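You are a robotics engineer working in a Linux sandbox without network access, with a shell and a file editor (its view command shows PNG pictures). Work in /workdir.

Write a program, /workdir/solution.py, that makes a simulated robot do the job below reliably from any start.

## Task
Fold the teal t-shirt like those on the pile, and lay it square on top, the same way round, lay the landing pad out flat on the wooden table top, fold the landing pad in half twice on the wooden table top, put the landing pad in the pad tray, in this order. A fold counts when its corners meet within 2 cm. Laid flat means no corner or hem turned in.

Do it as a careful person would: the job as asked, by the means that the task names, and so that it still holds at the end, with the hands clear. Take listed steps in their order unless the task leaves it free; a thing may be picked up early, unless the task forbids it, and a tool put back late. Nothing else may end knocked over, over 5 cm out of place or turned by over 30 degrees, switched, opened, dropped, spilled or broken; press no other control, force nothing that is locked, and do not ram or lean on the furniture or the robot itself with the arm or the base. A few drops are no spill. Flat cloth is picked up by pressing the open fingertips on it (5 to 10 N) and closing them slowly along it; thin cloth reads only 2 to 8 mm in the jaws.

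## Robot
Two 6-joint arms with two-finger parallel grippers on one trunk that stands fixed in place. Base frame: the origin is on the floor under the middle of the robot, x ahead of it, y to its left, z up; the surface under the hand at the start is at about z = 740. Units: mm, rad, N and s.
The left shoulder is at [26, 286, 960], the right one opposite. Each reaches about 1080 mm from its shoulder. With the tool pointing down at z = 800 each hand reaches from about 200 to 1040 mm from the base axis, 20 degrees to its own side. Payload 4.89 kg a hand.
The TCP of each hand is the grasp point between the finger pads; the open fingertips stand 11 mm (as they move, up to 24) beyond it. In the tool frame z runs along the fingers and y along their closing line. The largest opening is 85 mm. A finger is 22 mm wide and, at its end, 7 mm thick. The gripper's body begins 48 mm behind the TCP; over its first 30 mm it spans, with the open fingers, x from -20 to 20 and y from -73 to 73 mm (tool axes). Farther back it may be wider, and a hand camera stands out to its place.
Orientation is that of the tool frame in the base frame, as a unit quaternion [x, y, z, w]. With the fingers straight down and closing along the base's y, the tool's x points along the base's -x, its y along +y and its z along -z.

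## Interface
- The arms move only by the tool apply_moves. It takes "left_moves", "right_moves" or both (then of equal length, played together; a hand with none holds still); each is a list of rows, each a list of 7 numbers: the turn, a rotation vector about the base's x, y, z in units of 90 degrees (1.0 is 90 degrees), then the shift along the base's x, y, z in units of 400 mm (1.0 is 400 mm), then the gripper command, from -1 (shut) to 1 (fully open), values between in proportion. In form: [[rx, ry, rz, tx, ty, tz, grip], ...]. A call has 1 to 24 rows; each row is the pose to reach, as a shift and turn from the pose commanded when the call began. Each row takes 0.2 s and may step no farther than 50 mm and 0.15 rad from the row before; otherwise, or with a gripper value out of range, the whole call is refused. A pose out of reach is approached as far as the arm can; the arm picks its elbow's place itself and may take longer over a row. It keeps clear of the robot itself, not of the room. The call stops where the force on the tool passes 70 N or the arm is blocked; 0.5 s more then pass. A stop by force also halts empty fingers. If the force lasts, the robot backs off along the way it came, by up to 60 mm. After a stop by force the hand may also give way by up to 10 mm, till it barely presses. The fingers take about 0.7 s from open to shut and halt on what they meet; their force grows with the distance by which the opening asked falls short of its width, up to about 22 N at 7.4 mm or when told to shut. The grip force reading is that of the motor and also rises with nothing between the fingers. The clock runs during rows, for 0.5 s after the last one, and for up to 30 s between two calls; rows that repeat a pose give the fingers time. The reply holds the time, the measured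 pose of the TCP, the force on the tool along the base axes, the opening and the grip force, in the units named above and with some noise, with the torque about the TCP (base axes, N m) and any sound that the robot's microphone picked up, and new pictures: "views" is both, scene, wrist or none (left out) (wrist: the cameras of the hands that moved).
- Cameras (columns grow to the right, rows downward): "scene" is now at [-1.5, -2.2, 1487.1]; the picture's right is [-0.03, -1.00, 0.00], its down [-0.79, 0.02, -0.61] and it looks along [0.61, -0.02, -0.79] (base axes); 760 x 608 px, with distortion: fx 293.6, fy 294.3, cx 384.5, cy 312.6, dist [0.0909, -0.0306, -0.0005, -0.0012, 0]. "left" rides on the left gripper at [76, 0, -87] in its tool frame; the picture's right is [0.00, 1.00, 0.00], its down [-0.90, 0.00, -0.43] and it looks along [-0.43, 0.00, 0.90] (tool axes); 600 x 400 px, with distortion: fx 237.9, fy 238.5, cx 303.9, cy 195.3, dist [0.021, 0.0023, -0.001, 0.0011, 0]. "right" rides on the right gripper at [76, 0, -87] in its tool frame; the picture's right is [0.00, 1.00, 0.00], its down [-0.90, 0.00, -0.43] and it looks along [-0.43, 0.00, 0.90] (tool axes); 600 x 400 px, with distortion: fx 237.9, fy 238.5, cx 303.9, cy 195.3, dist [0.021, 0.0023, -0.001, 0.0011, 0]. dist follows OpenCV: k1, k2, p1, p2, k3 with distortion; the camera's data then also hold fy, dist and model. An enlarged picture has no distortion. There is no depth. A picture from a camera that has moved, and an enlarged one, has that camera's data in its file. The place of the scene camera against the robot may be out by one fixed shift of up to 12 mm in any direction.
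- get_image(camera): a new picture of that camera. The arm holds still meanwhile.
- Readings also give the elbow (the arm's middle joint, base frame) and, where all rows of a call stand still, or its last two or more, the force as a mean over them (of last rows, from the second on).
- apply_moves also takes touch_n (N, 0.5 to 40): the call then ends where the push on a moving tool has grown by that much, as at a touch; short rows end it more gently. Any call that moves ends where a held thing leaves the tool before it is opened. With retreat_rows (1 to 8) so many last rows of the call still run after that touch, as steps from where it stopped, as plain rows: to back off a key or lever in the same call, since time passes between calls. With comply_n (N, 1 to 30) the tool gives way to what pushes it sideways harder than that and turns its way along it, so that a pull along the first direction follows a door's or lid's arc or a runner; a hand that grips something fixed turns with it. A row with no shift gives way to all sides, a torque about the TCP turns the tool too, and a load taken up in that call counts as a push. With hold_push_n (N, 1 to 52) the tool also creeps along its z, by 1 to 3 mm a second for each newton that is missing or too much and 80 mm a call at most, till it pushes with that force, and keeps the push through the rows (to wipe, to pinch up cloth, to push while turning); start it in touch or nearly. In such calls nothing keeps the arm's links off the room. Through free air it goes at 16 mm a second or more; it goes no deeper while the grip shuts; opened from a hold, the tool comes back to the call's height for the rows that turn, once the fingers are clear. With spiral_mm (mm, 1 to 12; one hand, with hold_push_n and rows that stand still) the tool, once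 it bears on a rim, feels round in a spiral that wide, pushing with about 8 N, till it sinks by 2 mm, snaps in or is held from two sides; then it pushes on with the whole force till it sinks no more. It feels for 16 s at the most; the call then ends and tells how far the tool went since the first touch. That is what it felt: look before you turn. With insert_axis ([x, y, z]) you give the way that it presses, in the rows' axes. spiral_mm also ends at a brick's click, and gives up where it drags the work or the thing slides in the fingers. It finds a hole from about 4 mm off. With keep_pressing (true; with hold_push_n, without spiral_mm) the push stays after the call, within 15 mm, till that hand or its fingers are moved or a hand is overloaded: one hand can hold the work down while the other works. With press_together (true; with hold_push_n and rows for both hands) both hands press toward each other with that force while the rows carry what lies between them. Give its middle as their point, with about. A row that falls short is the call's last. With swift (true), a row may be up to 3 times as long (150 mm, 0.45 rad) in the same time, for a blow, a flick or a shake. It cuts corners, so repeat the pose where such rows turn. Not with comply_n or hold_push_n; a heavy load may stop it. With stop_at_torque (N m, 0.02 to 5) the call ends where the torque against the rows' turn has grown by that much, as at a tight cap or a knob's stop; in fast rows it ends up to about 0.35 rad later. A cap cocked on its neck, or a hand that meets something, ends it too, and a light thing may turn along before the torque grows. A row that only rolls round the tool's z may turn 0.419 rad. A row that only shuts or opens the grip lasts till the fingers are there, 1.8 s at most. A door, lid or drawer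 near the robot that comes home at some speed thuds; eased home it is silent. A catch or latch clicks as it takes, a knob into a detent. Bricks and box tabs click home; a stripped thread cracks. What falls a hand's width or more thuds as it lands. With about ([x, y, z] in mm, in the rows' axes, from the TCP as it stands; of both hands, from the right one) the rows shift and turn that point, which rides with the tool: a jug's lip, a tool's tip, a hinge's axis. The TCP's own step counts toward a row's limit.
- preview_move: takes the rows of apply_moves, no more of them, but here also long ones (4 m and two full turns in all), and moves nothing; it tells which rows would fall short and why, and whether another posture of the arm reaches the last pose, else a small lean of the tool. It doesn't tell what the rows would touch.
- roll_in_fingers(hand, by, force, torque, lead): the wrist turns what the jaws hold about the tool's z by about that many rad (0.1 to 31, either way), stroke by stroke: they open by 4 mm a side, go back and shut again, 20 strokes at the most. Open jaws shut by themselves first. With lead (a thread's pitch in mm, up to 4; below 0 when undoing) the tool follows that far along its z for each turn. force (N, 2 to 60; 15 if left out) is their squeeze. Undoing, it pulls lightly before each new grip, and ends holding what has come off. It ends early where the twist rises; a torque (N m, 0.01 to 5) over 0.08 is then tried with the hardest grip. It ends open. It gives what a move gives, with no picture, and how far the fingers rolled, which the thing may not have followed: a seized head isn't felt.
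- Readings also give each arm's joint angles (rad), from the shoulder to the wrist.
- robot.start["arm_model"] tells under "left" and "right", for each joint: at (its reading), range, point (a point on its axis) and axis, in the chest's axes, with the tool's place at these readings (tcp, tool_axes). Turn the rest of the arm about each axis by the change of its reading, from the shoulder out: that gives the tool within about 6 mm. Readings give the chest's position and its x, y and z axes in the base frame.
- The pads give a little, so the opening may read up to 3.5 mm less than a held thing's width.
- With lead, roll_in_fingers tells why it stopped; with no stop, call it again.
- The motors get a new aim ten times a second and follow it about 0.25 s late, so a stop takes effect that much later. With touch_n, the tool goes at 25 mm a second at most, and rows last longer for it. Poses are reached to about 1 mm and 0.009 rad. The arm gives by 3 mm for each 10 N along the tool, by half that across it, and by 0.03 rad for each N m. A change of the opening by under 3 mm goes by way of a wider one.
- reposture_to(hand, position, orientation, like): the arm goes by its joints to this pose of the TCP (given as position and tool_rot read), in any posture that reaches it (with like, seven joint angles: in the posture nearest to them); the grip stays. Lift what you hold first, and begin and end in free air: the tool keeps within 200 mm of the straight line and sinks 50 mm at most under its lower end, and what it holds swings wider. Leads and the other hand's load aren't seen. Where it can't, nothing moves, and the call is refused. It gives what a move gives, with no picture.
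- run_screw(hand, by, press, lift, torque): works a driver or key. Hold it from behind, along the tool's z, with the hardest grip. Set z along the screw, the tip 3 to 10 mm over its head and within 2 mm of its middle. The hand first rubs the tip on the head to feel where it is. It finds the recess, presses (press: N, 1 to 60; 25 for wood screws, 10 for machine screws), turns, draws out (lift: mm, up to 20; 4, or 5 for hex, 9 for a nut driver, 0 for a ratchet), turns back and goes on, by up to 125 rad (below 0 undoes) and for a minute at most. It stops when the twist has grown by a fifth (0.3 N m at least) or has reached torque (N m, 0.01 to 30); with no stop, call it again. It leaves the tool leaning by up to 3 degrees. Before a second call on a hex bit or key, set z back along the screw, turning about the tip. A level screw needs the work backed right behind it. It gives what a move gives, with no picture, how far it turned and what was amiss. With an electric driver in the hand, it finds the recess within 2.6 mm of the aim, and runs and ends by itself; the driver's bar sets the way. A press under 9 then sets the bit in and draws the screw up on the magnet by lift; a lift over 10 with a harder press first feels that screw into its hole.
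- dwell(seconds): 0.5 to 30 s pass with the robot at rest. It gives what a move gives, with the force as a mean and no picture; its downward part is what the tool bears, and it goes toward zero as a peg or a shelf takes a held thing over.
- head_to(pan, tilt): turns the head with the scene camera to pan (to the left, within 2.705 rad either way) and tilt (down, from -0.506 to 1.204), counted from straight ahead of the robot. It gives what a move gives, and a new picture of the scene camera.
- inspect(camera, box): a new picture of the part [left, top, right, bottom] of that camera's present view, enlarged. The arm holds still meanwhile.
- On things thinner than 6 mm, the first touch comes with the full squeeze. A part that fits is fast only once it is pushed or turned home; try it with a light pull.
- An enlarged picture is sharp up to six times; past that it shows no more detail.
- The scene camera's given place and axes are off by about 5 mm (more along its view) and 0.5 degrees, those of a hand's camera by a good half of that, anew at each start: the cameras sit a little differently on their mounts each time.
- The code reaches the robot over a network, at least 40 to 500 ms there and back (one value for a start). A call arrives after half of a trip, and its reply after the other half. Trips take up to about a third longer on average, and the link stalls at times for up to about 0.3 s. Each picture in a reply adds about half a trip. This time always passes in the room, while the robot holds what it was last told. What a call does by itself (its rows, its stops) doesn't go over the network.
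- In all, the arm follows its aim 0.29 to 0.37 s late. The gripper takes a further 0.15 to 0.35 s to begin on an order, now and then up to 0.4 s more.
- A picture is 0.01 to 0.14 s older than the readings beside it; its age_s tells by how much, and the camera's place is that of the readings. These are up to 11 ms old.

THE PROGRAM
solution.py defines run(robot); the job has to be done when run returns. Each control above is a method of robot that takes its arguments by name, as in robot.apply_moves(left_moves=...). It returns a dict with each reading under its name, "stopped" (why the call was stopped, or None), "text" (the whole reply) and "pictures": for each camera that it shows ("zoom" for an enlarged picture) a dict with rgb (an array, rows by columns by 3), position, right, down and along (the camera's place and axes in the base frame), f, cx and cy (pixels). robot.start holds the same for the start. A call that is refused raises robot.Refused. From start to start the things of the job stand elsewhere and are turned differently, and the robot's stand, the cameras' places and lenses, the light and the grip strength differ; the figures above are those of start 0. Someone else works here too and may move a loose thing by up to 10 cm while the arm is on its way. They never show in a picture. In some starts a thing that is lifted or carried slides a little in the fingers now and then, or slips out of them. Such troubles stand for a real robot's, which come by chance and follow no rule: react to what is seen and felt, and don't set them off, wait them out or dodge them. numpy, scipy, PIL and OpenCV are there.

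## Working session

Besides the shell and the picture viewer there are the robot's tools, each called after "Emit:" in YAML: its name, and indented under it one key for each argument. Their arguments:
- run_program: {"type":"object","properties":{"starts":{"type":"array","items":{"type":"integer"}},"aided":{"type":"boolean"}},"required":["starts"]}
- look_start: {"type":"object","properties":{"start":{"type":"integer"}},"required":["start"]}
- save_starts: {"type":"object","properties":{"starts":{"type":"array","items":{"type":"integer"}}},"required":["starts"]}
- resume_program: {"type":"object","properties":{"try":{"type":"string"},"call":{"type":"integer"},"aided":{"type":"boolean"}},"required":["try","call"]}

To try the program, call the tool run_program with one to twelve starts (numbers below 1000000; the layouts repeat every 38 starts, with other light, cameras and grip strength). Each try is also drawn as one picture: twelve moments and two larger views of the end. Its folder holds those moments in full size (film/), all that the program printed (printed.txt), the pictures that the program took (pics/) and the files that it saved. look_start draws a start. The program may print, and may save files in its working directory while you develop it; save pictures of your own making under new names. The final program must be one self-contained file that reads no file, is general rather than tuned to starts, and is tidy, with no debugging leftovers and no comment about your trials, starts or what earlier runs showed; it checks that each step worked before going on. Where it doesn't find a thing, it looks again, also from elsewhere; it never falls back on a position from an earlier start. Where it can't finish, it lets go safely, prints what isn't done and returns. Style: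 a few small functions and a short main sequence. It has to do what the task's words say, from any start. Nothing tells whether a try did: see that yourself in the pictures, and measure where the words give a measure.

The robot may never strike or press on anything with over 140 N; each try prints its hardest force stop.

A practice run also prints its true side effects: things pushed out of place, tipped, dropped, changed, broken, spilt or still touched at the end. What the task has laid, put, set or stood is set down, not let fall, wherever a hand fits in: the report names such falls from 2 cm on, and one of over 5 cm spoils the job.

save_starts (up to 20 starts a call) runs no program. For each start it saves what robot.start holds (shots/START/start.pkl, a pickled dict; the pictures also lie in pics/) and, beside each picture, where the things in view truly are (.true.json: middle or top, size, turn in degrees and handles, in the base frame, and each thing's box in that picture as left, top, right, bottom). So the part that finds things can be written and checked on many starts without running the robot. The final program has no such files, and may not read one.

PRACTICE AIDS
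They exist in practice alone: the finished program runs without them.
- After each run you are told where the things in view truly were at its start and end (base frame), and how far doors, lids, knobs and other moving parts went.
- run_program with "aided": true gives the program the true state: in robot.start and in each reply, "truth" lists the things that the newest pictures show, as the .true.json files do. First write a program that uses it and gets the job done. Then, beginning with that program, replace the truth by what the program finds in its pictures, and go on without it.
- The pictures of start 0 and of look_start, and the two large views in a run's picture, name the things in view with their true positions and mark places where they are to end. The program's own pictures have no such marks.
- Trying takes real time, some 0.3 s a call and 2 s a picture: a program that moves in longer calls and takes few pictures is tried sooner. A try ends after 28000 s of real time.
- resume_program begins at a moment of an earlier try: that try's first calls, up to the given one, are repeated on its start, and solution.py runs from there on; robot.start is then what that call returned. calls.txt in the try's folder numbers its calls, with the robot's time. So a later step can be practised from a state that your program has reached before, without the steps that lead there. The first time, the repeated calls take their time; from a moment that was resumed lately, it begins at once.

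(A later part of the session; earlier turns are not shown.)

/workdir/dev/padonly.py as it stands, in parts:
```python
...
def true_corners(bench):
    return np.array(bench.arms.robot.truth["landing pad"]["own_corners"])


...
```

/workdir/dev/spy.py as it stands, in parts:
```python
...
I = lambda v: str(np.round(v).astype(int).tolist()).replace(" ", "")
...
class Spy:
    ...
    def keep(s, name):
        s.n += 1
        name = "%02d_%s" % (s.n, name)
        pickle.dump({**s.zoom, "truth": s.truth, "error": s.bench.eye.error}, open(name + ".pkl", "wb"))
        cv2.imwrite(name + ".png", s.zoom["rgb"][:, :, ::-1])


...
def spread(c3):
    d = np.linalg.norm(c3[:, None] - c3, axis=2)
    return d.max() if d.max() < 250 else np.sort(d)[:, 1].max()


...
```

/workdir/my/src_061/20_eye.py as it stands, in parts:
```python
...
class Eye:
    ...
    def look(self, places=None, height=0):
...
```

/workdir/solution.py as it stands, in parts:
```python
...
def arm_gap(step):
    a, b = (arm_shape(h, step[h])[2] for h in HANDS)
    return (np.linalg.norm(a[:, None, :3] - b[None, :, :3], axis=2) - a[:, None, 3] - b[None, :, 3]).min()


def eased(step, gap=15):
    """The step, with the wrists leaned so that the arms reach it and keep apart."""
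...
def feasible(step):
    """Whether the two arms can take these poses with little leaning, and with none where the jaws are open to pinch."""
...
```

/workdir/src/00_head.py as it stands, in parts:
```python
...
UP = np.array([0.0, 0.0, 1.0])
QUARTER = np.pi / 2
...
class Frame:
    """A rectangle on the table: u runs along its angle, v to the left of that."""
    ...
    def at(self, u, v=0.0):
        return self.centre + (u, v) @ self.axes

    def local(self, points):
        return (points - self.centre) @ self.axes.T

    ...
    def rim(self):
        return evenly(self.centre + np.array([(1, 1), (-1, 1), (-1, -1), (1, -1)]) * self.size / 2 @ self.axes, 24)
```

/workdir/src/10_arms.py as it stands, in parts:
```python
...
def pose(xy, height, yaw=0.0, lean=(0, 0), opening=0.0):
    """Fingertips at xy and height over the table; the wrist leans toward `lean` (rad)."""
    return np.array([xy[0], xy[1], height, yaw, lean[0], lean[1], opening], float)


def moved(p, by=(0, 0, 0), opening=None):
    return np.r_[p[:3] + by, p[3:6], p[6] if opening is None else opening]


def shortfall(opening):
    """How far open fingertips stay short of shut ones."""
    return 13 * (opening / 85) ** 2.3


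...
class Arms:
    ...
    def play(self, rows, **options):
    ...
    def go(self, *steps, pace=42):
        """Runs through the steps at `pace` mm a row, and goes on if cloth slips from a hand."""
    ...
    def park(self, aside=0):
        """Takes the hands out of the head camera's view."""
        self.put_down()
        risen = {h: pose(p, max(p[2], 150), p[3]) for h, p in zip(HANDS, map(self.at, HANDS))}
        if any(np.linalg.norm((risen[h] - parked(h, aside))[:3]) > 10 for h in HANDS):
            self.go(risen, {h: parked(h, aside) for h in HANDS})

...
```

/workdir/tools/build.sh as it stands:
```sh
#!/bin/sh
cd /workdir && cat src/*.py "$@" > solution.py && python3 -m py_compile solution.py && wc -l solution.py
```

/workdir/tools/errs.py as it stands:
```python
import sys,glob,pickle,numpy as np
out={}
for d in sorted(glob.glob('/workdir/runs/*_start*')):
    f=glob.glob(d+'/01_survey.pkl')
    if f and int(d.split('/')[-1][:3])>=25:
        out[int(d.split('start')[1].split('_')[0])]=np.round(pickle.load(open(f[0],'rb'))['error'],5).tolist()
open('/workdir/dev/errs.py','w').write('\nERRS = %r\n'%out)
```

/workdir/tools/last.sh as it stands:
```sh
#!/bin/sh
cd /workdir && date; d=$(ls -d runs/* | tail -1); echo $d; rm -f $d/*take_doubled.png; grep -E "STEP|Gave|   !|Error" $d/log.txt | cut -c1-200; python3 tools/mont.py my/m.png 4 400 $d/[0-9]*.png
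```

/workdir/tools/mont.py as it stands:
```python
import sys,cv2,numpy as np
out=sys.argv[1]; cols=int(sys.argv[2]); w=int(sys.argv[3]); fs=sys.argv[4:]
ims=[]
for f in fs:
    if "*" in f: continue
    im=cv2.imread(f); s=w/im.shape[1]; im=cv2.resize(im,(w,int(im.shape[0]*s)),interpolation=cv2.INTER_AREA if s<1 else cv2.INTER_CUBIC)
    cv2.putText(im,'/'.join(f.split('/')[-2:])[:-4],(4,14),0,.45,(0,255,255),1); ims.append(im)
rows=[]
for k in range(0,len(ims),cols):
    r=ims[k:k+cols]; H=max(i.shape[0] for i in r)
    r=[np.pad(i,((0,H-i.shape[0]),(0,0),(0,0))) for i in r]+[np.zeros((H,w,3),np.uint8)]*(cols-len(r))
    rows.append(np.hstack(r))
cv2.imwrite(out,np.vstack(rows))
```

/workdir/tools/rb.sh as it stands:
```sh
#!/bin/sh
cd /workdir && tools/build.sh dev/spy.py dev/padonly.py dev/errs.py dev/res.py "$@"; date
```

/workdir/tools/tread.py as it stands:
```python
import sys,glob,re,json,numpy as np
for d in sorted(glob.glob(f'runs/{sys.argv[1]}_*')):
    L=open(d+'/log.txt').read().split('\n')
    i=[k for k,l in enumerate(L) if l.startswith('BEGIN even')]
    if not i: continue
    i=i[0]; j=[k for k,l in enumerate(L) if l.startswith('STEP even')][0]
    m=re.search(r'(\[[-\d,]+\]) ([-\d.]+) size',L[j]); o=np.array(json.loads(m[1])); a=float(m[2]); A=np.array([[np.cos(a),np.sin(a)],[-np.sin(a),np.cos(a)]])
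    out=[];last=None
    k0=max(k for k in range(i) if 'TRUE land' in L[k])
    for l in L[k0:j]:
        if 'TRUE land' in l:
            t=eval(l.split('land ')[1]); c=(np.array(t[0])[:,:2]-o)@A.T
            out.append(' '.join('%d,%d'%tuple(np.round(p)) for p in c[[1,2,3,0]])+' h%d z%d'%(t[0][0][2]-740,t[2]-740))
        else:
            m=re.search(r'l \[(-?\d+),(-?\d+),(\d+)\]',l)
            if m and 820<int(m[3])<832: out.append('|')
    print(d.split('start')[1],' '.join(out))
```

```bash
cd /workdir && tools/last.sh; cat src/30_cloth*; cat dev/spy.py dev/res.py dev/real.py
```

```text
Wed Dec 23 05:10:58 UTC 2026
runs/072_start80
STEP m (150, 22, 18, 15, 6, 0, 0, 0) moved [[0,0],[0,0],[0,0],[1,-1]] now [[-13,-2],[-7,-4],[-26,-5]] 26
STEP m (150, 22, 16, 15, 6, 0, 0, 0) moved [[0,0],[0,0],[0,0],[3,-2]] now [[-13,-2],[-7,-4],[-23,-7]] 24
STEP m (145, 22, 14, 15, 8, 0, 0, 0) moved [[0,0],[0,0],[0,0],[0,0]] now [[-13,-2],[-7,-4],[-23,-7]] 24
STEP m (135, 22, 12, 15, 8, 0, 0, 0) moved [[0,0],[0,0],[0,0],[0,0]] now [[-13,-2],[-7,-4],[-23,-7]] 24
STEP m (125, 22, 10, 15, 8, 0, 0, 0) moved [[0,0],[0,0],[0,0],[0,0]] now [[-13,-2],[-7,-4],[-23,-7]] 24
# ---------------------------------------------------------------- handling cloth

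# Ways to lay hanging cloth down: (u, height, lean along u, opposed lean) of the hands, in the frame that it is to fill
SIDES_UNDER = [(120, 345, 0), (-75, 151, 0), (70, 14, 0.6)]
HEM_UNDER = [(150, 228, 0), (120, 200, 0), (-95, 25, -0.6)]
SPREAD = [(-220, 460, 0), (-215, 350, 0), (119, 45, 0), (159, 12, 0)]
DOUBLED = [(150, 210, 0, 0.4), (85, 160, 0, 0.4), (10, 85, -0.3, 0.2), (-75, 11, -0.6, 0)]
# Ways to draw a pack into its place: (u, v, height) of the hand, counted from where it belongs
ONTO_PILE = [(-110, 0, PILE_TOP + 58), (-22, 0, PILE_TOP + 52), (2, 0, PILE_TOP + 20)]
INTO_TRAY = [(-169, -33, TRAY_RIM + 23), (-67, -13, TRAY_RIM + 3), (0, 0, 12)]
# Turns of the two hands that make their jaws close along u, or across it
ALONG, ACROSS = (-QUARTER, QUARTER), (0, 0)


def abreast(frame, half, u, height, lean=0.0, twist=0.0, turns=ALONG, opening=0.0):
    """Both hands side by side in a frame; they lean apart if they are close."""
    tilt = np.interp(half, (90, 130), (0.2, 0)) * abs(np.sin(turns[0]))
    return {h: pose(frame.at(u, side * half), height, frame.angle + turn,
                    (lean - side * twist, side * tilt) @ frame.axes, opening) for (h, side), turn in zip(SIDE.items(), turns)}


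def between(left, right):
    """The frame and the half distance of two hands at these places."""
    return Frame((left + right) / 2, wrap(heading(left - right) - QUARTER)), np.linalg.norm(left - right) / 2


def halving(frame):
    """Both hands at the line that halves a rectangle."""
    return [abreast(frame.lengthwise(), frame.size.min() / 2 - 20, 0, 0, opening=48)]


class Bench:
    """The robot at its table."""

    def __init__(self, robot):
        self.arms = Arms(robot)
        self.eye = Eye(robot, self.arms)
        self.table, self.seen, self.seen_at, self.pinched = None, {}, {}, []

    def find(self, thing, height, near=None):
        self.seen[thing], self.seen_at[thing] = self.eye.find(thing, height, near), height
        return self.seen[thing]

    def room(self, thing, wish, steps):
        """The frame nearest to the wish that is free for a thing and lets the arms run steps(frame)."""
        others = [hull(o) for name, o in self.seen.items() if name != thing]
        shifts = itertools.product(range(-300, 301, 30), range(-510, 511, 30), range(-300, 301, 75))
        for margin, (x, y, turn) in itertools.product((25, 0), sorted(shifts, key=np.linalg.norm)):
            frame = Frame(wish.centre + (x, y), wish.angle + turn / 500, wish.size)
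            if (all(depth(self.table, p) > margin and all(depth(o, p) < -10 - margin for o in others) for p in frame.rim())
                    and all(map(feasible, steps(frame)))):
                return frame
        raise Failed(f"there is no room for the {thing}")

    def approach(self, thing, grips):
        """Brings the hands over their places, and makes sure that the thing is still there."""
        self.arms.go(*({h: moved(p, z * UP) for h, p in grips.items()} for z in (130, 65)))
        self.eye.confirm(self.seen[thing], self.seen_at[thing])

    def pinch(self, grips, toward=None, push=7.5):
        """Presses the open fingers on the cloth and shuts them; a finger on the side `toward` stays in its place."""
        arms = self.arms
        self.pinched = [p[:2] for p in grips.values()]
        arms.go({h: moved(p, rotation(p).apply(shortfall(p[6]) * UP)) for h, p in grips.items()}, pace=25)
        now = arms.laden = {h: arms.at(h) for h in grips}
        shut = {h: moved(p, opening=0) for h, p in now.items()}
        parts = (0, 0, 1, 1)
        if toward is not None:
            parts = (0, 0, 0.3, 0.55, 0.75, 0.85, 0.92, 1)
            for h, p in now.items():
                jaws = unit(p[3] + QUARTER)
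                shut[h][:2] += np.sign((toward - p[:2]) @ jaws) * (p[6] / 2 - 1.5) * jaws
        arms.play([{h: p + part * (shut[h] - p) for h, p in now.items()} for part in parts], hold_push_n=push)
        arms.play([{h: moved(arms.at(h), 1.5 * UP) for h in grips}] * 3)
        require(arms.holding(grips), "a pinch missed the cloth")

    def unpinch(self, opening, height):
        """Sets the fingertips on the table and opens them along it, which takes the pleat out."""
        now = {h: self.arms.at(h) for h in self.arms.laden}
        self.arms.go(*({h: moved(p, (height - shortfall(o) - p[2]) * UP, o) for h, p in now.items()}
                       for o in (0, 0, opening / 2, opening, opening + 10)), pace=8)
        self.arms.let_go(opening + 10)

    def wipe(self, thing, start, end, push=6):
        """Presses shut fingers on the cloth and slides it along the table."""
        self.approach(thing, start)
        self.arms.go(start, pace=25)
        start, end = eased(start), eased(end)
        self.arms.play([{h: p + (end[h] - p) * part for h, p in start.items()}
                        for part in np.r_[0, 0, np.linspace(0, 1, 14)]], hold_push_n=push)
        self.arms.go({h: moved(self.arms.at(h), 50 * UP) for h in end})

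    def take(self, thing, left, right, height=2, turns=ALONG, slack=15):
        """Pinches cloth at two places, raises it a little and draws it taut."""
        frame, half = between(left, right)
        inward = 22 if turns == ACROSS else 0
        grips = abreast(frame, half, 0, height, turns=turns, opening=48)
        self.approach(thing, grips)
        self.pinch(grips, *((frame.centre, 5.3) if inward else ()))
        for half in half - inward + np.arange(0, slack + 1, 3 if slack < 20 else 6):
            self.arms.go(*[abreast(frame, half, 0, 60, turns=turns)] * 4)
            require(self.arms.holding(HANDS), "the cloth slipped out")
            if self.arms.tension() > 2:
                break

    def lay(self, thing, wish, way, next_steps=halving):
        """Lifts what both hands hold till it hangs, and lays it down near the wish, in reach for the next steps."""
        here, half = between(*(self.arms.at(h)[:2] for h in HANDS))
        half -= max(self.arms.tension() - 4, 0) / 1.5
        turns = [self.arms.at(h)[3] - here.angle for h in HANDS]

        def steps(frame):
            return [abreast(frame, half, *point, turns=turns) for point in way]
        frame = self.room(thing, wish, lambda f: steps(f) + next_steps(f))
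        first, *rest = steps(frame)
        halfway = Frame((3 * here.centre + frame.at(way[0][0])) / 4, (3 * here.angle + frame.angle) / 4)
        self.arms.laden = abreast(frame, half, 0, 0, turns=turns)
        self.arms.go(abreast(halfway, half, 0, way[0][1], turns=turns), *[first] * 5, pace=28)
        require(self.arms.holding(HANDS), "the cloth slipped out")
        self.arms.go(*rest, pace=18 if way[0][1] < 300 else 22)
        self.pinched = [p[:2] for p in rest[-1].values()]
        return frame

    def smooth_out(self, ahead):
        """Undoes the pleats of two pinches: the fingers open on the table while the hands move apart."""
        frame, half = between(*(self.arms.at(h)[:2] for h in HANDS))
        self.arms.go(abreast(frame, half, 0, 2, turns=ACROSS), pace=10)
        self.arms.play([eased(abreast(frame, half + 27 * part, ahead * u, 2 - 4 * part ** 2, turns=ACROSS, opening=54 * part))
                        for part, u in zip((0, 0, 0.2, 0.4, 0.6, 0.8, 1, 1, 1, 1), (0,) * 7 + (7, 14, 21))], hold_push_n=5)
        self.arms.let_go(54)

    def tow(self, hand, pack, goal, onto, way):
        """Draws the folded cloth that a hand holds from the frame `pack` up into the frame `goal`."""
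        held = self.arms.at(hand)

        def at(frame, u, v, height):
            return {hand: pose(frame.at(*pack.local(held[:2]) + (u, v)), height, held[3] + frame.angle - pack.angle)}
        u, v, height = way[0]
        run_up = np.clip(goal.local(pack.centre)[0] + 60, -310, 1.55 * u)
        self.arms.go(at(pack, 3, 0, held[2] + 45), at(goal, run_up, v * run_up / u, height), pace=18)
        require(self.arms.holding([hand]), "the cloth slipped out")
        self.eye.confirm(self.seen[onto], 20)
        self.arms.go(*(at(goal, *point) for point in way), pace=16)
        self.arms.let_go(30)




import pickle, time, sys, os, re, traceback
T0 = time.time(); BUDGET = 9999
STD = ("time_s", "left_", "right_", "chest", "head", "left joints", "right joints", "stops so far")
np.set_printoptions(suppress=True, precision=2, linewidth=200)
I = lambda v: str(np.round(v).astype(int).tolist()).replace(" ", "")
_m = re.search(r"start(\d+)", os.getcwd()); K = int(_m.group(1)) if _m else 0


class Spy:
    def __init__(s, robot):
        s.r = robot; s.start = robot.start; s.Refused = robot.Refused; s.truth = {}; s.n = 0; s.calls = 0; s.last = robot.start; s.zoom = None
        sys.stdout = open("log.txt", "w", buffering=1)
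        s.note(robot.start)

    def note(s, r):
        t = r.get("truth") or []
        for o in t if isinstance(t, list) else t.get("things", []):
            if o["name"].startswith("folded") and o["centre"][2] < 760: continue
            s.truth.setdefault(o["name"], {}).update(o)
            old = s.truth.get("_" + o["name"])
            if "corners" in o and (old is None or np.abs(np.array(old) - o["own_corners"]).max() > 2):
                s.truth["_" + o["name"]] = o["own_corners"]
                print("    TRUE", o["name"][:4], str([o["own_corners"], o.get("neck"), o["top_z"], o["lies_open"]]).replace(".0,", ",").replace(".0]", "]").replace(" ", ""))

    def __getattr__(s, name):
        def call(**kw):
            if s.last["time_s"] - s.start["time_s"] > BUDGET: raise TimeoutError("budget")
            r = getattr(s.r, name)(**kw)
            s.calls += 1
            if name == "apply_moves":
                s.last = r
                for l in r["text"].split("\n"):
                    if not l.startswith(STD): print("   ! call", s.calls, l[:200])
                s.say("   hold" if "hold_push_n" in kw else "      ")
            s.zoom = r.get("pictures", {}).get("zoom", s.zoom)
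            s.note(r)
            return r
        return call

    def say(s, tag=""):
        L = s.last
        print(tag, "#%d t=%.0f w=%.0f" % (s.calls, L["time_s"], time.time() - T0), *["%s %s F%s o%.1f g%.0f" % (h[0], I(L[h + "_position"]), I(L[h + "_wrist_force"]), L[h + "_opening"], L[h + "_grip_force"]) for h in HANDS])

    def keep(s, name):
        s.n += 1
        name = "%02d_%s" % (s.n, name)
        pickle.dump({**s.zoom, "truth": s.truth, "error": s.bench.eye.error}, open(name + ".pkl", "wb"))
        cv2.imwrite(name + ".png", s.zoom["rgb"][:, :, ::-1])


FITS = []
_fitted = Frame.fitted.__func__
def _fit(cls, outline, near):
    FITS.append(_fitted(cls, outline, near)); return FITS[-1]
Frame.fitted = classmethod(_fit)


def spread(c3):
    d = np.linalg.norm(c3[:, None] - c3, axis=2)
    return d.max() if d.max() < 250 else np.sort(d)[:, 1].max()


def watched(step):
    def inner(bench, *a, **k):
        s = bench.arms.robot; s.bench = bench; name = step.__name__; verdict = "ok"; out = None
        print("BEGIN", name, "#%d" % s.calls)
        try:
            out = step(bench, *a, **k)
            return out
        except Exception as e:
            verdict = "FAIL " + str(e); raise
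        finally:
            if name in ("draw_out", "shake_out", "hang_out") and verdict == "ok": Frame.fitted(bench.find("pad", 2), 0)
            if name == "fold_once" and verdict == "ok": bench.eye.look(out.rim()); FITS.append(out.turned(1))
            s.keep(name)
            f = FITS[-1] if FITS else Frame((0, 0), 0); t = ""
            shirt = name in SHIRT_STEPS
            o = s.truth.get("teal t-shirt" if shirt else "landing pad")
            if name == "fold_again" and out: f = out
            if name == "even_corners": f = a[0]
            if name == "corner_spread" and out is not None: t = "apart %.0f " % out
            if o and name != "survey":
                c3 = np.array(o["own_corners"]); c = f.local(c3[:, :2])
                if shirt: t = "corners %s neck %s" % (I(c), I(f.local(o["neck"][:2])))
                elif name in ("lay_flat", "draw_out", "hang_out", "shake_out"): t = "sides " + I(np.linalg.norm(c - np.roll(c, 1, 0), axis=1)) + " diag " + I(np.linalg.norm(c[:2] - c[2:], axis=1)) + " turn %.1f" % heading((c3[3] - c3[0])[:2])
                elif name == "fold_once": t = "pairs %s %s max %.0f" % (I(c[0] - c[3]), I(c[1] - c[2]), spread(c3))
                elif name == "corner_stack": t += "true %s z %s max %.0f" % (I(c[[1, 2, 3, 0]]), I(c3[[1, 2, 3, 0], 2] - 740), spread(c3))
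                elif name == "take_doubled": t = "centres top %.1f bottom %.1f" % (c[:2, 0].mean(), c[2:, 0].mean())
                else: t += "up %s max %.0f" % (I(c[[2, 3, 0]] - c[1]), spread(c3))
                t += " top %d open %.2f" % (o["top_z"] - 740, o["lies_open"])
            if o and name in ("survey", "stack"): t += " pile " + I(f.local(s.truth["folded teal t-shirt"]["centre"][:2]))
            print("STEP", name, "t=%.0f" % s.last["time_s"], I(f.centre), "%.2f" % f.angle, "size", I(f.size), t, verdict)
    inner.__name__ = step.__name__
    return inner


SHIRT_STEPS = ("survey", "fold_sides", "fold_across", "stack")
for _n in SHIRT_STEPS + ("hang_out", "draw_out", "shake_out", "lay_flat", "fold_once", "fold_again", "corner_spread", "even_corners", "put_in_tray"): globals()[_n] = watched(globals()[_n])
_run = run
def run(robot):
    try: _run(Spy(robot))
    except Exception: print("Gave up", traceback.format_exc()[-400:].replace("\n", "|"))

def run(robot):
    robot.start.setdefault("pictures", {})
    for h in HANDS: robot.start["pictures"].setdefault(h, {"rgb": np.zeros((400, 600, 3))})
    bench = Bench(Spy(robot)); bench.arms.robot.bench = bench
    bench.eye.error = np.array(ERRS[K])
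    try:
        bench.arms.park(); bench.eye.turn(0)
        bench.table = hull(np.vstack(bench.eye.look().outlines(["wood"], 0)))
        resumed(bench)
    except Exception as e:
        print("Gave up", traceback.format_exc()[-600:] if not isinstance(e, Failed) else e)

def quick_survey(bench):
    s = bench.arms.robot; s.bench = bench
    bench.eye.error = np.array(ERRS[K])
    bench.arms.park(); bench.eye.turn(0)
    bench.table = hull(np.vstack(bench.eye.look().outlines(["wood"], 0)))
    bench.seen["pile"] = Frame(np.add(s.truth["wooden table top"]["top"][:2], (-160, -405)), 0, (229, 189)).rim()

def run(robot):
    bench = Bench(Spy(robot))
    try:
        quick_survey(bench); dump(bench); trial(bench)
    except Exception as e:
        print("Gave up", traceback.format_exc()[-600:] if not isinstance(e, (Failed, TimeoutError)) else e)

def trial(bench):
    pad = attempt(1, fold_pad, bench, iter([True]))
    tray = attempt(2, put_in_tray, bench, pad)
    corner_spread(bench, tray.angle + 2.5 * QUARTER)

def m(bench, f, tag, pic=False):
    view = bench.eye.look(Frame(f.at(80, 80), f.angle, (260, 260)).rim(), 10)
    if pic: bench.arms.robot.keep(tag)
    c = true_corners(bench); l = f.local(c[:, :2]); top = bench.arms.robot.truth["landing pad"]["top_z"] - 740
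    print("STEP m", tag, I(l[[2, 3, 0]] - l[1]), "%.0f" % spread(c), "z%d" % top)
    return view, lTraceback (most recent call last):
  File "/workdir/tools/mont.py", line 13, in <module>
    cv2.imwrite(out,np.vstack(rows))
                    ~~~~~~~~~^^^^^^
    return _nx.concatenate(arrs, 0, dtype=dtype, casting=casting)
           ~~~~~~~~~~~~~~~^^^^^^^^^^^^^^^^^^^^^^^^^^^^^^^^^^^^^^^
ValueError: need at least one array to concatenate
```

```bash
cd /workdir && cat tools/tow3.py; python3 tools/tow3.py 070; python3 tools/tread.py 070; python3 tools/tow3.py 068;python3 tools/tread.py 068
```

```text
import sys,glob,re,json,numpy as np
def sp(c): return np.linalg.norm(c[:,None]-c,axis=2).max()
for d in sorted(glob.glob(f'runs/{sys.argv[1]}_*')):
    L=open(d+'/log.txt').read().split('\n')
    i=[k for k,l in enumerate(L) if l.startswith('BEGIN put_in')]
    if not i: continue
    i=i[0]; j=[k for k,l in enumerate(L) if l.startswith('STEP put_in')][0]
    k0=max(k for k in range(i) if 'TRUE land' in L[k]); out=[]; hand=None
    for l in L[k0:j]:
        m=re.search(r'l \[(-?\d+),(-?\d+),(\d+)\] F\S+ o([\d.]+)',l)
        if m and float(m[4])>1: hand=np.array([int(m[1]),int(m[2])])
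        if 'TRUE land' in l:
            t=eval(l.split('land ')[1]); c3=np.array(t[0],float)
            a=0.87 if hand is None else np.arctan2(*(hand-c3[1,:2])[::-1])-0.76
            A=np.array([[np.cos(a),np.sin(a)],[-np.sin(a),np.cos(a)]]); c=(c3[:,:2]-c3[1,:2])@A.T
            out.append(' '.join('%d,%d'%tuple(np.round(p)) for p in c[[2,3,0]])+' =%.0f'%sp(c3)+(' z%d'%(t[2]-740) if not out else ''))
    print(d.split('start')[1],' | '.join(out))
104 -16,1 -7,-6 -10,-13 =18 z51 | -16,1 -7,-6 -11,-14 =18 | -14,6 -6,1 -9,-6 =15 | -10,5 -3,5 -5,-6 =13
114 -14,0 -10,1 -12,-14 =19 z42 | -16,-1 -11,0 -13,-14 =20 | -15,0 -11,3 -13,-10 =17 | -2,0 2,5 2,-8 =13
117 -16,3 5,-11 -8,-16 =26 z34 | -16,7 4,-7 -9,-9 =25 | -2,9 14,-3 3,-9 =20
140 -13,0 -6,-7 -19,-12 =22 z32 | -14,0 -6,-8 -20,-10 =22 | -13,1 -6,-2 -19,-5 =20 | -12,0 -6,-4 -19,-5 =20 | -2,3 5,1 -8,-2 =13 | -3,3 5,0 -8,-3 =13
77 -22,5 -5,-2 -25,2 =26 z35 | -21,8 -5,-1 -24,5 =25 | -19,9 -5,4 -22,12 =26 | -16,7 0,5 -14,10 =19
78 -14,1 -11,2 -16,-6 =18 z43 | -15,2 -12,3 -18,-4 =19 | -5,2 -3,5 -4,-6 =11
80 -14,-2 -7,-4 -18,-11 =22 z35 | -14,0 -8,-2 -19,-8 =21 | -14,0 -8,-2 -19,-8 =21 | -10,0 -9,0 -13,-11 =17
83 -14,3 -12,7 -15,-6 =17 z39 | -14,2 -13,6 -17,-5 =18 | -14,3 -13,7 -17,-4 =18 | -15,4 -16,9 -16,-6 =18
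84 -18,1 -7,-4 -22,-5 =23 z53 | -17,1 -8,-3 -23,-3 =23 | -18,4 -6,1 -18,2 =18 | -17,5 -5,3 -16,4 =18 | -17,6 0,9 -1,19 =22
89 -11,-1 3,-4 -10,-13 =17 z36 | -11,0 3,-2 -10,-11 =16 | -12,2 2,-2 -12,-9 =16 | -11,1 2,-1 -12,-9 =16 | -11,3 -2,3 -11,-10 =16
91 -10,-6 -13,5 -11,-1 =14 z38 | -10,-6 -14,4 -12,-2 =15 | -10,-7 -15,5 -12,1 =16 | -4,-6 -11,8 -1,3 =16 | -5,-5 -12,8 -1,2 =15
98 -13,0 -12,0 -11,-17 =21 z26 | -13,1 -11,1 -7,-15 =18 | -12,0 -9,6 -6,-10 =16 | 3,2 6,9 12,-7 =18
104 9,4 -7,5 2,-2 -16,1 h3 z53 | | 9,4 -7,5 2,-2 -1,-10 h8 z51
114 10,3 -5,3 0,4 -18,0 h3 z45 | 9,3 -5,3 0,4 -2,-11 h7 z42
117 7,2 -9,6 0,-3 -21,-1 h1 z38 | 11,0 -5,3 16,-11 3,-16 h4 z34
140 7,4 -7,5 0,-3 -17,-4 h1 z39 | 16,-1 3,0 11,-8 -2,-13 h4 z32
77 4,7 -17,14 -1,6 -24,13 h6 z41 | 15,2 -7,8 9,1 -13,6 h6 z36 | 20,0 -2,5 15,-2 -6,2 h7 z35 |
78 10,1 -4,2 -1,2 -17,4 h1 z46 | 10,1 -4,2 -1,2 -6,-5 h6 z43
80 9,4 -5,3 1,0 -18,-1 h2 z39 | 20,-2 6,-4 13,-6 2,-14 h5 z35
83 10,-2 -4,0 -3,5 -20,2 h2 z42 | | 10,-2 -4,0 -2,4 -15,-1 h4 z39 | 10,-2 -4,0 -2,4 -6,-9 h5 z39
84 9,4 -10,5 1,-2 -18,2 h1 z59 | 13,2 -5,3 5,-3 -12,-3 h2 z53 | 14,1 -4,2 7,-3 -8,-4 h4 z53
89 9,2 -2,1 12,-2 -17,1 h2 z40 | | 9,2 -2,1 12,-2 -2,-11 h5 z36
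91 8,6 -1,0 -5,10 -21,16 h5 z39 | 8,6 -1,0 -5,10 -2,4 h9 z38
98 9,2 -4,3 -3,2 -21,2 h1 z38 | | 9,2 -4,2 -3,2 -2,-15 h6 z26
104 -12,3 4,0 -17,-4 =21 z40 | -12,4 4,0 -19,-1 =22 | -11,7 4,4 -18,5 =22 | -11,8 5,6 -18,6 =23 | -2,8 14,5 -2,0 =17
114 -9,-8 -1,-7 -9,-18 =20 z45 | -9,-7 -1,-5 -10,-13 =17 | -5,-2 -2,0 -7,-10 =13
117 -3,-15 -1,-16 -2,-27 =27 z37 | -3,-14 1,-14 8,-25 =27
140 -12,-3 -4,-10 -11,-18 =22 z35 | -12,-3 -4,-9 -10,-19 =22 | -12,-2 -6,-4 -11,-13 =18 | -12,-2 -6,-4 -12,-13 =18 | -14,2 -7,0 -14,-9 =17 | -14,2 -7,0 -14,-8 =17
77 -16,-2 -1,-11 -24,-10 =26 z49 | -16,0 -5,-6 -26,1 =26 | -16,2 -5,0 -26,7 =27 | -15,2 -2,9 -6,11 =15
78 -17,-1 -7,-9 -13,-17 =22 z51 | -16,1 -6,-5 -13,-11 =18 | -16,5 2,-1 4,-12 =26
80 -13,0 -8,-3 -12,-13 =19 z39 | -13,2 -10,-2 -15,-10 =19 | -13,3 -9,-1 -14,-9 =18 | -2,4 2,2 -1,-8 =13
83 -12,-1 -10,-3 -11,-17 =21 z38 | -12,-1 -10,-3 -11,-16 =20 | -13,1 -9,4 -12,-8 =15 | -11,2 -8,8 -9,-5 =13 | -11,3 -8,9 -9,-5 =14
84 -11,2 -11,2 -10,-14 =18 z39 | -12,3 -12,3 -12,-12 =18 | -11,3 -11,7 -11,-9 =16 | -9,8 -9,13 -10,-3 =16 | 3,5 2,11 4,-5 =16
89 -16,0 -13,-5 -22,-12 =25 z47 | -16,2 -14,2 -24,-2 =24 | -16,3 -15,2 -24,0 =25 | -9,6 -12,9 -14,4 =15 | -9,6 -12,9 -14,3 =15
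91 -12,-7 -14,-3 -14,-13 =20 z37 | -12,-4 -17,3 -16,-6 =18 | -12,-3 -17,6 -16,-1 =18 | -10,4 -14,12 -11,7 =19
98 -16,-7 -8,-14 -23,-16 =28 z45 | -17,-8 -9,-8 -25,-7 =26 | -15,-6 -9,0 -25,1 =25 | -15,0 2,5 4,-5 =20 | -13,1 1,4 4,-6 =19
104 8,-1 -4,2 11,-2 -20,1 h1 z45 | | 8,-2 -3,1 13,-2 -8,-6 h4 z40 |
114 6,7 -3,-1 6,0 -22,3 h1 z50 | 6,7 -3,-1 6,0 -2,-11 h6 z45
117 3,12 0,-3 4,-5 -21,-1 h1 z38 | 3,12 0,-3 4,-5 -5,-12 h4 z37 | | 3,12 0,-3 2,-4 1,-15 h4 z37
140 7,6 -5,4 2,-4 -17,-4 h2 z42 | 7,6 -5,3 2,-4 -4,-12 h5 z35
77 4,10 -12,10 1,-2 -22,1 h1 z53 | | 22,-1 6,-3 21,-12 -2,-11 h2 z49
78 8,6 -8,5 1,-3 -19,-3 h2 z56 | 10,4 -7,3 3,-3 -10,-7 h5 z52 | 12,4 -5,3 5,-5 -1,-13 h6 z51
80 7,2 -6,3 -2,-1 -20,-1 h1 z44 | 14,-1 1,-1 6,-4 2,-14 h5 z39
83 6,5 -6,4 -4,2 -21,-1 h1 z40 | 6,5 -6,4 -4,2 -5,-12 h5 z38
84 6,-1 -5,1 -5,1 -23,0 h1 z43 | 6,-1 -5,1 -5,1 -4,-15 h6 z39
89 8,5 -7,6 -6,0 -22,0 h1 z51 | 18,1 2,1 5,-5 -6,-9 h4 z47 | | 18,1 2,1 5,-5 -4,-11 h5 z47
91 6,8 -5,1 -8,6 -22,5 h2 z38 | 10,6 -2,-1 -4,3 -6,-5 h6 z37 | | | 10,6 -2,-1 -4,3 -3,-7 h6 z37
98 7,11 -10,6 -2,-2 -22,0 h1 z49 | | 19,5 3,-2 11,-9 -4,-10 h2 z45
```

```bash
cd /workdir
cat > dev/x.py <<'E'

def shove(bench, f, du0, v, du, dv, push=2.5, lean=0):
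    c = true_corners(bench); l0 = f.local(c[:, :2])
    start = pose(f.at(l0[:, 0].min() + du0, v), 2, f.angle - QUARTER, lean * f.axes[0])
    stroke = np.r_[(du, dv) @ f.axes, 0]
    bench.arms.go({"left": moved(start, 60 * UP)}, {"left": start})
    bench.arms.play([{"left": moved(start, part * stroke)} for part in (0, 0, 0, .2, .4, .6, .8, 1, 1)], hold_push_n=push)
    bench.arms.go({"left": moved(bench.arms.at("left"), np.r_[-3 * f.axes[0], 12])}, {"left": moved(bench.arms.at("left"), 60 * UP)}, pace=15)
    c = true_corners(bench); l = f.local(c[:, :2])
    print("STEP m", (du0, v, du, dv, push, lean), "moved", I((l - l0)[[1, 2, 3, 0]]), "now", I(l[[2, 3, 0]] - l[1]), I(c[[1, 2, 3, 0], 2] - 740), "%.0f" % spread(c))
    bench.eye.look(Frame(f.at(80, 80), f.angle, (260, 260)).rim(), 10); bench.arms.robot.keep("s")

def resumed(bench):
    c = true_corners(bench)
    f = Frame(Frame(c[1, :2], 0.87).at(-8, -2), 0.87)
    bench.arms.go({"left": pose(f.at(-20, 22), 140, f.angle - QUARTER)})
    for t in SHOVES: shove(bench, f, *t)
SHOVES = [(-14, 16, 17, 0), (-14, 16, 17, 0), (-14, 16, 14, 0)]
E
grep -n "def true_corners" -A8 dev/*.py | head -30; tools/rb.sh dev/x.py
```

```text
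dev/padonly.py:27:def true_corners(bench):
dev/padonly.py-28-    return np.array(bench.arms.robot.truth["landing pad"]["own_corners"])
dev/padonly.py-29-
dev/padonly.py-30-
dev/padonly.py-31-def trial(bench, first=True):
dev/padonly.py-32-    pad = attempt(1, fold_pad, bench, iter([first]))
dev/padonly.py-33-    tray = attempt(2, put_in_tray, bench, pad)
dev/padonly.py-34-    attempt(2, even_corners, bench, tray.angle + 2.5 * QUARTER, TRAY_FLOOR)
dev/padonly.py-35-    bench.find("pad", 10); bench.arms.robot.keep("end")
--
dev/v18.py:19:def true_corners(bench):
dev/v18.py-20-    return np.array(bench.arms.robot.truth["landing pad"]["own_corners"])
dev/v18.py-21-
dev/v18.py-22-def c_fold(bench, rect, wishes, rest):
dev/v18.py-23-    a = bench.arms; outline = bench.seen["pad"]
dev/v18.py-24-    grips = [corner_grip(outline, Frame(rect.centre, rect.angle + s * 1.5 * QUARTER), D) for s in (1, -1)]
dev/v18.py-25-    here, half = between(*grips)
dev/v18.py-26-    steps = lambda f: [cornered(f, half, *p[:2]) for p in OVER]
dev/v18.py-27-    nxt = lambda f: [cornered(f.lengthwise(), 78, -172, 0)] if half > 120 else []
1123 solution.py
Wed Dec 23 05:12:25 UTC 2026
```

Emit:
resume_program:
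  try: "070_start80"
  call: 70
  aided: true

```text
start 80: the program ran to its end; ended at 178 s after 15 calls; force stops 0; side effects: none; picture: runs/073_start80/film.png
truly, at the start (base frame, mm): teal t-shirt middle [606.0, -300.0, 742.0], its own corners (two of the hem, then the upper outer ends) [[375.0, -133.0, 742.0], [375.0, -466.0, 742.0], [721.0, -552.0, 743.0], [721.0, -47.0, 742.0]], the middle of its top edge [809.0, -300.0, 742.0], 100% lying open; landing pad middle [531.0, 105.0, 741.0], its own corners [[324.0, 289.0, 741.0], [350.0, -92.0, 741.0], [727.0, -72.0, 746.0], [702.0, 308.0, 741.0]], 100% lying open; wooden table top top [705.0, -300.0, 740.0], turned -90.0 degrees; pad tray top [895.0, 173.0, 744.0], turned -64.0 degrees; pad tray middle [895.0, 173.0, 757.0], turned -64.0 degrees; folded teal t-shirt middle [545.0, -704.0, 771.0], turned -89.0 degrees; folded teal t-shirt middle [555.0, -700.0, 750.0], turned -91.0 degrees
truly, at the end (base frame, mm): teal t-shirt middle [542.0, -933.0, 777.0], its own corners (two of the hem, then the upper outer ends) [[468.0, -911.0, 741.0], [482.0, -1026.0, 742.0], [545.0, -1009.0, 741.0], [555.0, -881.0, 741.0]], the middle of its top edge [567.0, -980.0, 746.0], 18% lying open; landing pad middle [497.0, -136.0, 745.0], its own corners [[497.0, -272.0, 742.0], [509.0, -250.0, 741.0], [502.0, -261.0, 742.0], [507.0, -259.0, 743.0]], 27% lying open; wooden table top top [705.0, -300.0, 740.0], turned -90.0 degrees; pad tray top [895.0, 173.0, 744.0], turned -64.0 degrees; folded teal t-shirt middle [545.0, -704.0, 771.0], turned -89.0 degrees; folded teal t-shirt middle [555.0, -700.0, 750.0], turned -91.0 degrees
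```

```bash
cd /workdir && tools/last.sh
```

```text
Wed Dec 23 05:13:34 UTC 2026
runs/073_start80
STEP m (-14, 16, 17, 0, 2.5, 0) moved [[0,0],[0,0],[-1,-1],[2,-1]] now [[-13,-2],[-8,-4],[-25,-5]] [1,2,3,1] 25
STEP m (-14, 16, 17, 0, 2.5, 0) moved [[0,0],[0,0],[0,0],[0,0]] now [[-13,-2],[-8,-4],[-25,-5]] [1,2,3,1] 25
STEP m (-14, 16, 14, 0, 2.5, 0) moved [[0,0],[0,0],[0,0],[0,0]] now [[-13,-2],[-8,-4],[-25,-5]] [1,2,3,2] 25
```

View /workdir/my/m.png

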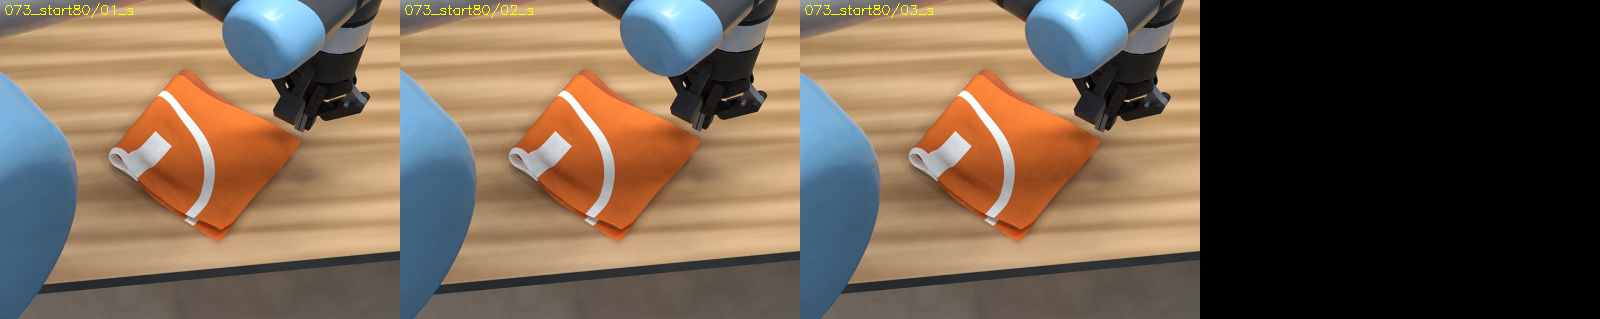

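```bash
cd /workdir && cat runs/073_start80/log.txt | cut -c1-200
```

```text
    TRUE teal [[[468,-911,741],[482,-1026,742],[545,-1009,741],[555,-881,741]],[567,-980,746],878,0.18]
    TRUE land [[[495,-273,742],[509,-250,741],[502,-261,742],[507,-258,743]],None,776,0.27]
       #3 t=158 w=8 l [477,-259,904] F[0,0,0] o0.0 g23 r [560,-680,1064] F[0,0,1] o0.0 g25
       #4 t=160 w=9 l [471,-269,766] F[0,0,1] o0.0 g23 r [560,-680,1064] F[0,1,1] o0.0 g25
   hold #5 t=163 w=14 l [483,-260,764] F[-2,-2,3] o0.0 g23 r [560,-680,1064] F[0,0,1] o0.0 g25
    TRUE land [[[502,-266,742],[509,-250,741],[502,-261,742],[507,-258,743]],None,776,0.27]
       #6 t=165 w=19 l [482,-259,823] F[0,0,0] o0.0 g22 r [560,-680,1064] F[0,-1,0] o0.0 g24
    TRUE land [[[497,-272,741],[509,-250,741],[502,-261,742],[507,-259,743]],None,776,0.27]
STEP m (-14, 16, 17, 0, 2.5, 0) moved [[0,0],[0,0],[-1,-1],[2,-1]] now [[-13,-2],[-8,-4],[-25,-5]] [1,2,3,1] 25
       #8 t=167 w=23 l [476,-270,765] F[1,0,0] o0.0 g22 r [560,-680,1064] F[0,0,0] o0.0 g25
   hold #9 t=169 w=28 l [484,-257,764] F[-2,-1,3] o0.0 g22 r [560,-680,1064] F[-1,1,0] o0.0 g26
    TRUE land [[[503,-264,742],[509,-250,741],[502,-260,742],[507,-258,743]],None,776,0.27]
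       #10 t=171 w=32 l [484,-256,823] F[0,-1,0] o0.0 g23 r [560,-680,1064] F[0,-1,0] o0.0 g25
    TRUE land [[[497,-272,741],[509,-250,741],[502,-261,742],[507,-259,743]],None,776,0.27]
STEP m (-14, 16, 17, 0, 2.5, 0) moved [[0,0],[0,0],[0,0],[0,0]] now [[-13,-2],[-8,-4],[-25,-5]] [1,2,3,1] 25
       #12 t=173 w=35 l [473,-271,766] F[0,-1,0] o0.0 g23 r [560,-680,1064] F[1,0,0] o0.0 g25
   hold #13 t=176 w=40 l [483,-260,764] F[-1,0,3] o0.0 g22 r [560,-680,1064] F[0,0,1] o0.0 g24
    TRUE land [[[501,-267,744],[509,-250,741],[502,-261,742],[507,-258,743]],None,776,0.27]
       #14 t=178 w=44 l [482,-259,823] F[0,0,0] o0.0 g22 r [560,-680,1064] F[0,0,0] o0.0 g25
    TRUE land [[[497,-272,742],[509,-250,741],[502,-261,742],[507,-259,743]],None,776,0.27]
STEP m (-14, 16, 14, 0, 2.5, 0) moved [[0,0],[0,0],[0,0],[0,0]] now [[-13,-2],[-8,-4],[-25,-5]] [1,2,3,2] 25
```

```bash
cd /workdir && sed -i 's/^SHOVES = .*/SHOVES = [(-14, 16, 26, 0), (-14, 60, 28, 0), (-14, 16, 34, 0)]/' dev/x.py && tools/rb.sh dev/x.py
```

```text
1123 solution.py
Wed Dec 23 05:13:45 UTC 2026
```

Emit:
resume_program:
  try: "070_start80"
  call: 70
  aided: true

```text
start 80: the program ran to its end; ended at 180 s after 15 calls; force stops 0; side effects: none; picture: runs/074_start80/film.png
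truly, at the start (base frame, mm): teal t-shirt middle [606.0, -300.0, 742.0], its own corners (two of the hem, then the upper outer ends) [[375.0, -133.0, 742.0], [375.0, -466.0, 742.0], [721.0, -552.0, 743.0], [721.0, -47.0, 742.0]], the middle of its top edge [809.0, -300.0, 742.0], 100% lying open; landing pad middle [531.0, 105.0, 741.0], its own corners [[324.0, 289.0, 741.0], [350.0, -92.0, 741.0], [727.0, -72.0, 746.0], [702.0, 308.0, 741.0]], 100% lying open; wooden table top top [705.0, -300.0, 740.0], turned -90.0 degrees; pad tray top [895.0, 173.0, 744.0], turned -64.0 degrees; pad tray middle [895.0, 173.0, 757.0], turned -64.0 degrees; folded teal t-shirt middle [545.0, -704.0, 771.0], turned -89.0 degrees; folded teal t-shirt middle [555.0, -700.0, 750.0], turned -91.0 degrees
truly, at the end (base frame, mm): teal t-shirt middle [542.0, -933.0, 777.0], its own corners (two of the hem, then the upper outer ends) [[468.0, -911.0, 741.0], [482.0, -1026.0, 742.0], [545.0, -1009.0, 741.0], [555.0, -881.0, 741.0]], the middle of its top edge [567.0, -980.0, 746.0], 18% lying open; landing pad middle [497.0, -134.0, 745.0], its own corners [[499.0, -266.0, 741.0], [512.0, -247.0, 741.0], [502.0, -255.0, 741.0], [509.0, -255.0, 742.0]], 27% lying open; wooden table top top [705.0, -300.0, 740.0], turned -90.0 degrees; pad tray top [895.0, 173.0, 744.0], turned -64.0 degrees; folded teal t-shirt middle [545.0, -704.0, 771.0], turned -89.0 degrees; folded teal t-shirt middle [555.0, -700.0, 750.0], turned -91.0 degrees
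```

```bash
cd /workdir && tools/last.sh; grep "TRUE land" runs/074*/log.txt
```

```text
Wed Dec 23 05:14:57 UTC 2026
runs/074_start80
STEP m (-14, 16, 26, 0, 2.5, 0) moved [[1,0],[2,1],[1,1],[4,0]] now [[-12,-1],[-8,-3],[-24,-4]] [1,3,3,1] 25
STEP m (-14, 60, 28, 0, 2.5, 0) moved [[0,0],[-1,3],[0,0],[0,1]] now [[-13,2],[-8,-3],[-24,-2]] [1,2,3,1] 24
STEP m (-14, 16, 34, 0, 2.5, 0) moved [[3,0],[4,0],[3,0],[4,0]] now [[-13,2],[-8,-3],[-23,-2]] [1,1,2,1] 23
    TRUE land [[[495,-273,742],[509,-250,741],[502,-261,742],[507,-258,743]],None,776,0.27]
    TRUE land [[[508,-258,741],[511,-249,741],[507,-254,742],[510,-254,743]],None,775,0.26]
    TRUE land [[[497,-270,741],[510,-249,741],[503,-259,743],[507,-257,743]],None,775,0.27]
    TRUE land [[[495,-265,751],[510,-249,741],[501,-255,742],[506,-254,743]],None,775,0.26]
    TRUE land [[[496,-269,741],[510,-249,741],[500,-258,742],[507,-257,743]],None,775,0.27]
    TRUE land [[[514,-248,741],[515,-244,741],[512,-244,741],[517,-245,747]],None,774,0.26]
    TRUE land [[[499,-266,741],[512,-247,741],[502,-255,741],[509,-255,742]],None,774,0.27]
```

```bash
cd /workdir
cat > /tmp/t.py <<'E'
import sys; sys.path.insert(0,'/workdir')
from solution import *
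f=Frame((505,-257),0.87)
for tr,pn in (("right","left"),("left","right")):
  for ty in (-1,1):
    for (pu,pv,py) in ((50,172,-1),(50,172,1),(20,140,0),(20,140,-2),(100,172,-1),(100,172,1)):
        s={tr:pose(f.at(165,22),13,f.angle+ty*QUARTER),pn:pose(f.at(pu,pv),0,f.angle+py*QUARTER,opening=80)}
        print(tr,ty,(pu,pv,py),"%.0f"%arm_gap(s),feasible(s), "%.0f"%arm_gap(eased(s)), eased(s)[pn][4:6])
E
python3 /tmp/t.py
```

```text
right -1 (50, 172, -1) -2 False 23 [0.   0.08]
right -1 (50, 172, 1) -2 False 23 [0.   0.08]
right -1 (20, 140, 0) -19 False 29 [0.  0.2]
right -1 (20, 140, -2) -19 False 29 [0.  0.2]
right -1 (100, 172, -1) 4 False 22 [0.   0.04]
right -1 (100, 172, 1) 4 False 22 [0.   0.48]
right 1 (50, 172, -1) -2 False 23 [0.   0.08]
right 1 (50, 172, 1) -2 False 23 [0.   0.08]
right 1 (20, 140, 0) -19 False 29 [0.  0.2]
right 1 (20, 140, -2) -19 False 29 [0.  0.2]
right 1 (100, 172, -1) 4 False 22 [0.   0.04]
right 1 (100, 172, 1) 4 False 22 [0.   0.04]
left -1 (50, 172, -1) 21 True 21 [0. 0.]
left -1 (50, 172, 1) 21 True 21 [0. 0.]
left -1 (20, 140, 0) 46 True 46 [0. 0.]
left -1 (20, 140, -2) 26 True 26 [0. 0.]
left -1 (100, 172, -1) -26 False 22 [ 0.   -0.16]
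left -1 (100, 172, 1) -26 False 18 [ 0.   -0.16]
left 1 (50, 172, -1) 21 False 21 [0. 0.]
left 1 (50, 172, 1) 21 False 21 [0. 0.]
left 1 (20, 140, 0) 46 False 46 [0. 0.]
left 1 (20, 140, -2) 46 False 46 [0. 0.]
left 1 (100, 172, -1) -26 False 27 [ 0.   -0.16]
left 1 (100, 172, 1) -26 False 18 [ 0.   -0.16]
```

```bash
cd /workdir && cat > dev/x.py <<'E'

def note(bench, f, l0, tag):
    c = true_corners(bench); l = f.local(c[:, :2])
    print("STEP m", tag, "moved", I((l - l0)[[1, 2, 3, 0]]), "now", I(l[[2, 3, 0]] - l[1]), I(c[[1, 2, 3, 0], 2] - 740), "%.0f" % spread(c))
    return l[0][0] - l[1][0] > -16

def pinned(bench, f, pin, u, v, h, du, dv):
    arms = bench.arms
    c = true_corners(bench); l0 = f.local(c[:, :2])
    start = pose(f.at(u, v), h, f.angle - QUARTER)
    hold = pose(f.at(*pin[:2]), 8 - shortfall(pin[3]), f.angle + pin[2] * QUARTER, opening=pin[3])
    stroke = np.r_[(du, dv) @ f.axes, 0]
    arms.go({"left": moved(start, 60 * UP), "right": moved(hold, 60 * UP)}, {"left": moved(start, 60 * UP), "right": hold})
    arms.play([{"right": hold}] * 4, hold_push_n=5)
    arms.go(*({"left": moved(start, part * stroke)} for part in (0, 0, 0.5, 1, 1, 1)), pace=12)
    note(bench, f, l0, " during")
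    arms.go({"left": moved(start, stroke + 60 * UP)}, pace=12)
    note(bench, f, l0, " lifted")
    arms.go({"right": moved(hold, 60 * UP)}, pace=20)
    return note(bench, f, l0, (pin, u, v, h, du, dv))

def resumed(bench):
    c = true_corners(bench)
    f = Frame(Frame(c[1, :2], 0.87).at(-8, -2), 0.87)
    for t in TREADS:
        if pinned(bench, f, *t): break
    bench.arms.park(); bench.eye.look(Frame(f.at(80, 80), f.angle, (260, 260)).rim(), 10); bench.arms.robot.keep("s")
TREADS = [((20, 135, 0, 80), 150, 22, 13, 20, 3), ((20, 135, 0, 80), 155, 22, 12, 26, 3), ((50, 172, -1, 80), 155, 22, 12, 26, 3)]
E
tools/rb.sh dev/x.py
```

```text
1133 solution.py
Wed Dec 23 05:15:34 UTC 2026
```

Emit:
resume_program:
  try: "070_start80"
  call: 70
  aided: true

```text
start 80: the program ran to its end; ended at 196 s after 19 calls; force stops 0; side effects: none; picture: runs/075_start80/film.png
truly, at the start (base frame, mm): teal t-shirt middle [606.0, -300.0, 742.0], its own corners (two of the hem, then the upper outer ends) [[375.0, -133.0, 742.0], [375.0, -466.0, 742.0], [721.0, -552.0, 743.0], [721.0, -47.0, 742.0]], the middle of its top edge [809.0, -300.0, 742.0], 100% lying open; landing pad middle [531.0, 105.0, 741.0], its own corners [[324.0, 289.0, 741.0], [350.0, -92.0, 741.0], [727.0, -72.0, 746.0], [702.0, 308.0, 741.0]], 100% lying open; wooden table top top [705.0, -300.0, 740.0], turned -90.0 degrees; pad tray top [895.0, 173.0, 744.0], turned -64.0 degrees; pad tray middle [895.0, 173.0, 757.0], turned -64.0 degrees; folded teal t-shirt middle [545.0, -704.0, 771.0], turned -89.0 degrees; folded teal t-shirt middle [555.0, -700.0, 750.0], turned -91.0 degrees
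truly, at the end (base frame, mm): teal t-shirt middle [542.0, -933.0, 777.0], its own corners (two of the hem, then the upper outer ends) [[468.0, -911.0, 741.0], [482.0, -1026.0, 742.0], [545.0, -1009.0, 741.0], [555.0, -881.0, 741.0]], the middle of its top edge [567.0, -980.0, 746.0], 18% lying open; landing pad middle [500.0, -131.0, 744.0], its own corners [[509.0, -255.0, 747.0], [518.0, -245.0, 741.0], [508.0, -258.0, 742.0], [513.0, -255.0, 743.0]], 27% lying open; wooden table top top [705.0, -300.0, 740.0], turned -90.0 degrees; pad tray top [895.0, 173.0, 744.0], turned -64.0 degrees; folded teal t-shirt middle [545.0, -704.0, 771.0], turned -89.0 degrees; folded teal t-shirt middle [555.0, -700.0, 750.0], turned -91.0 degrees
```

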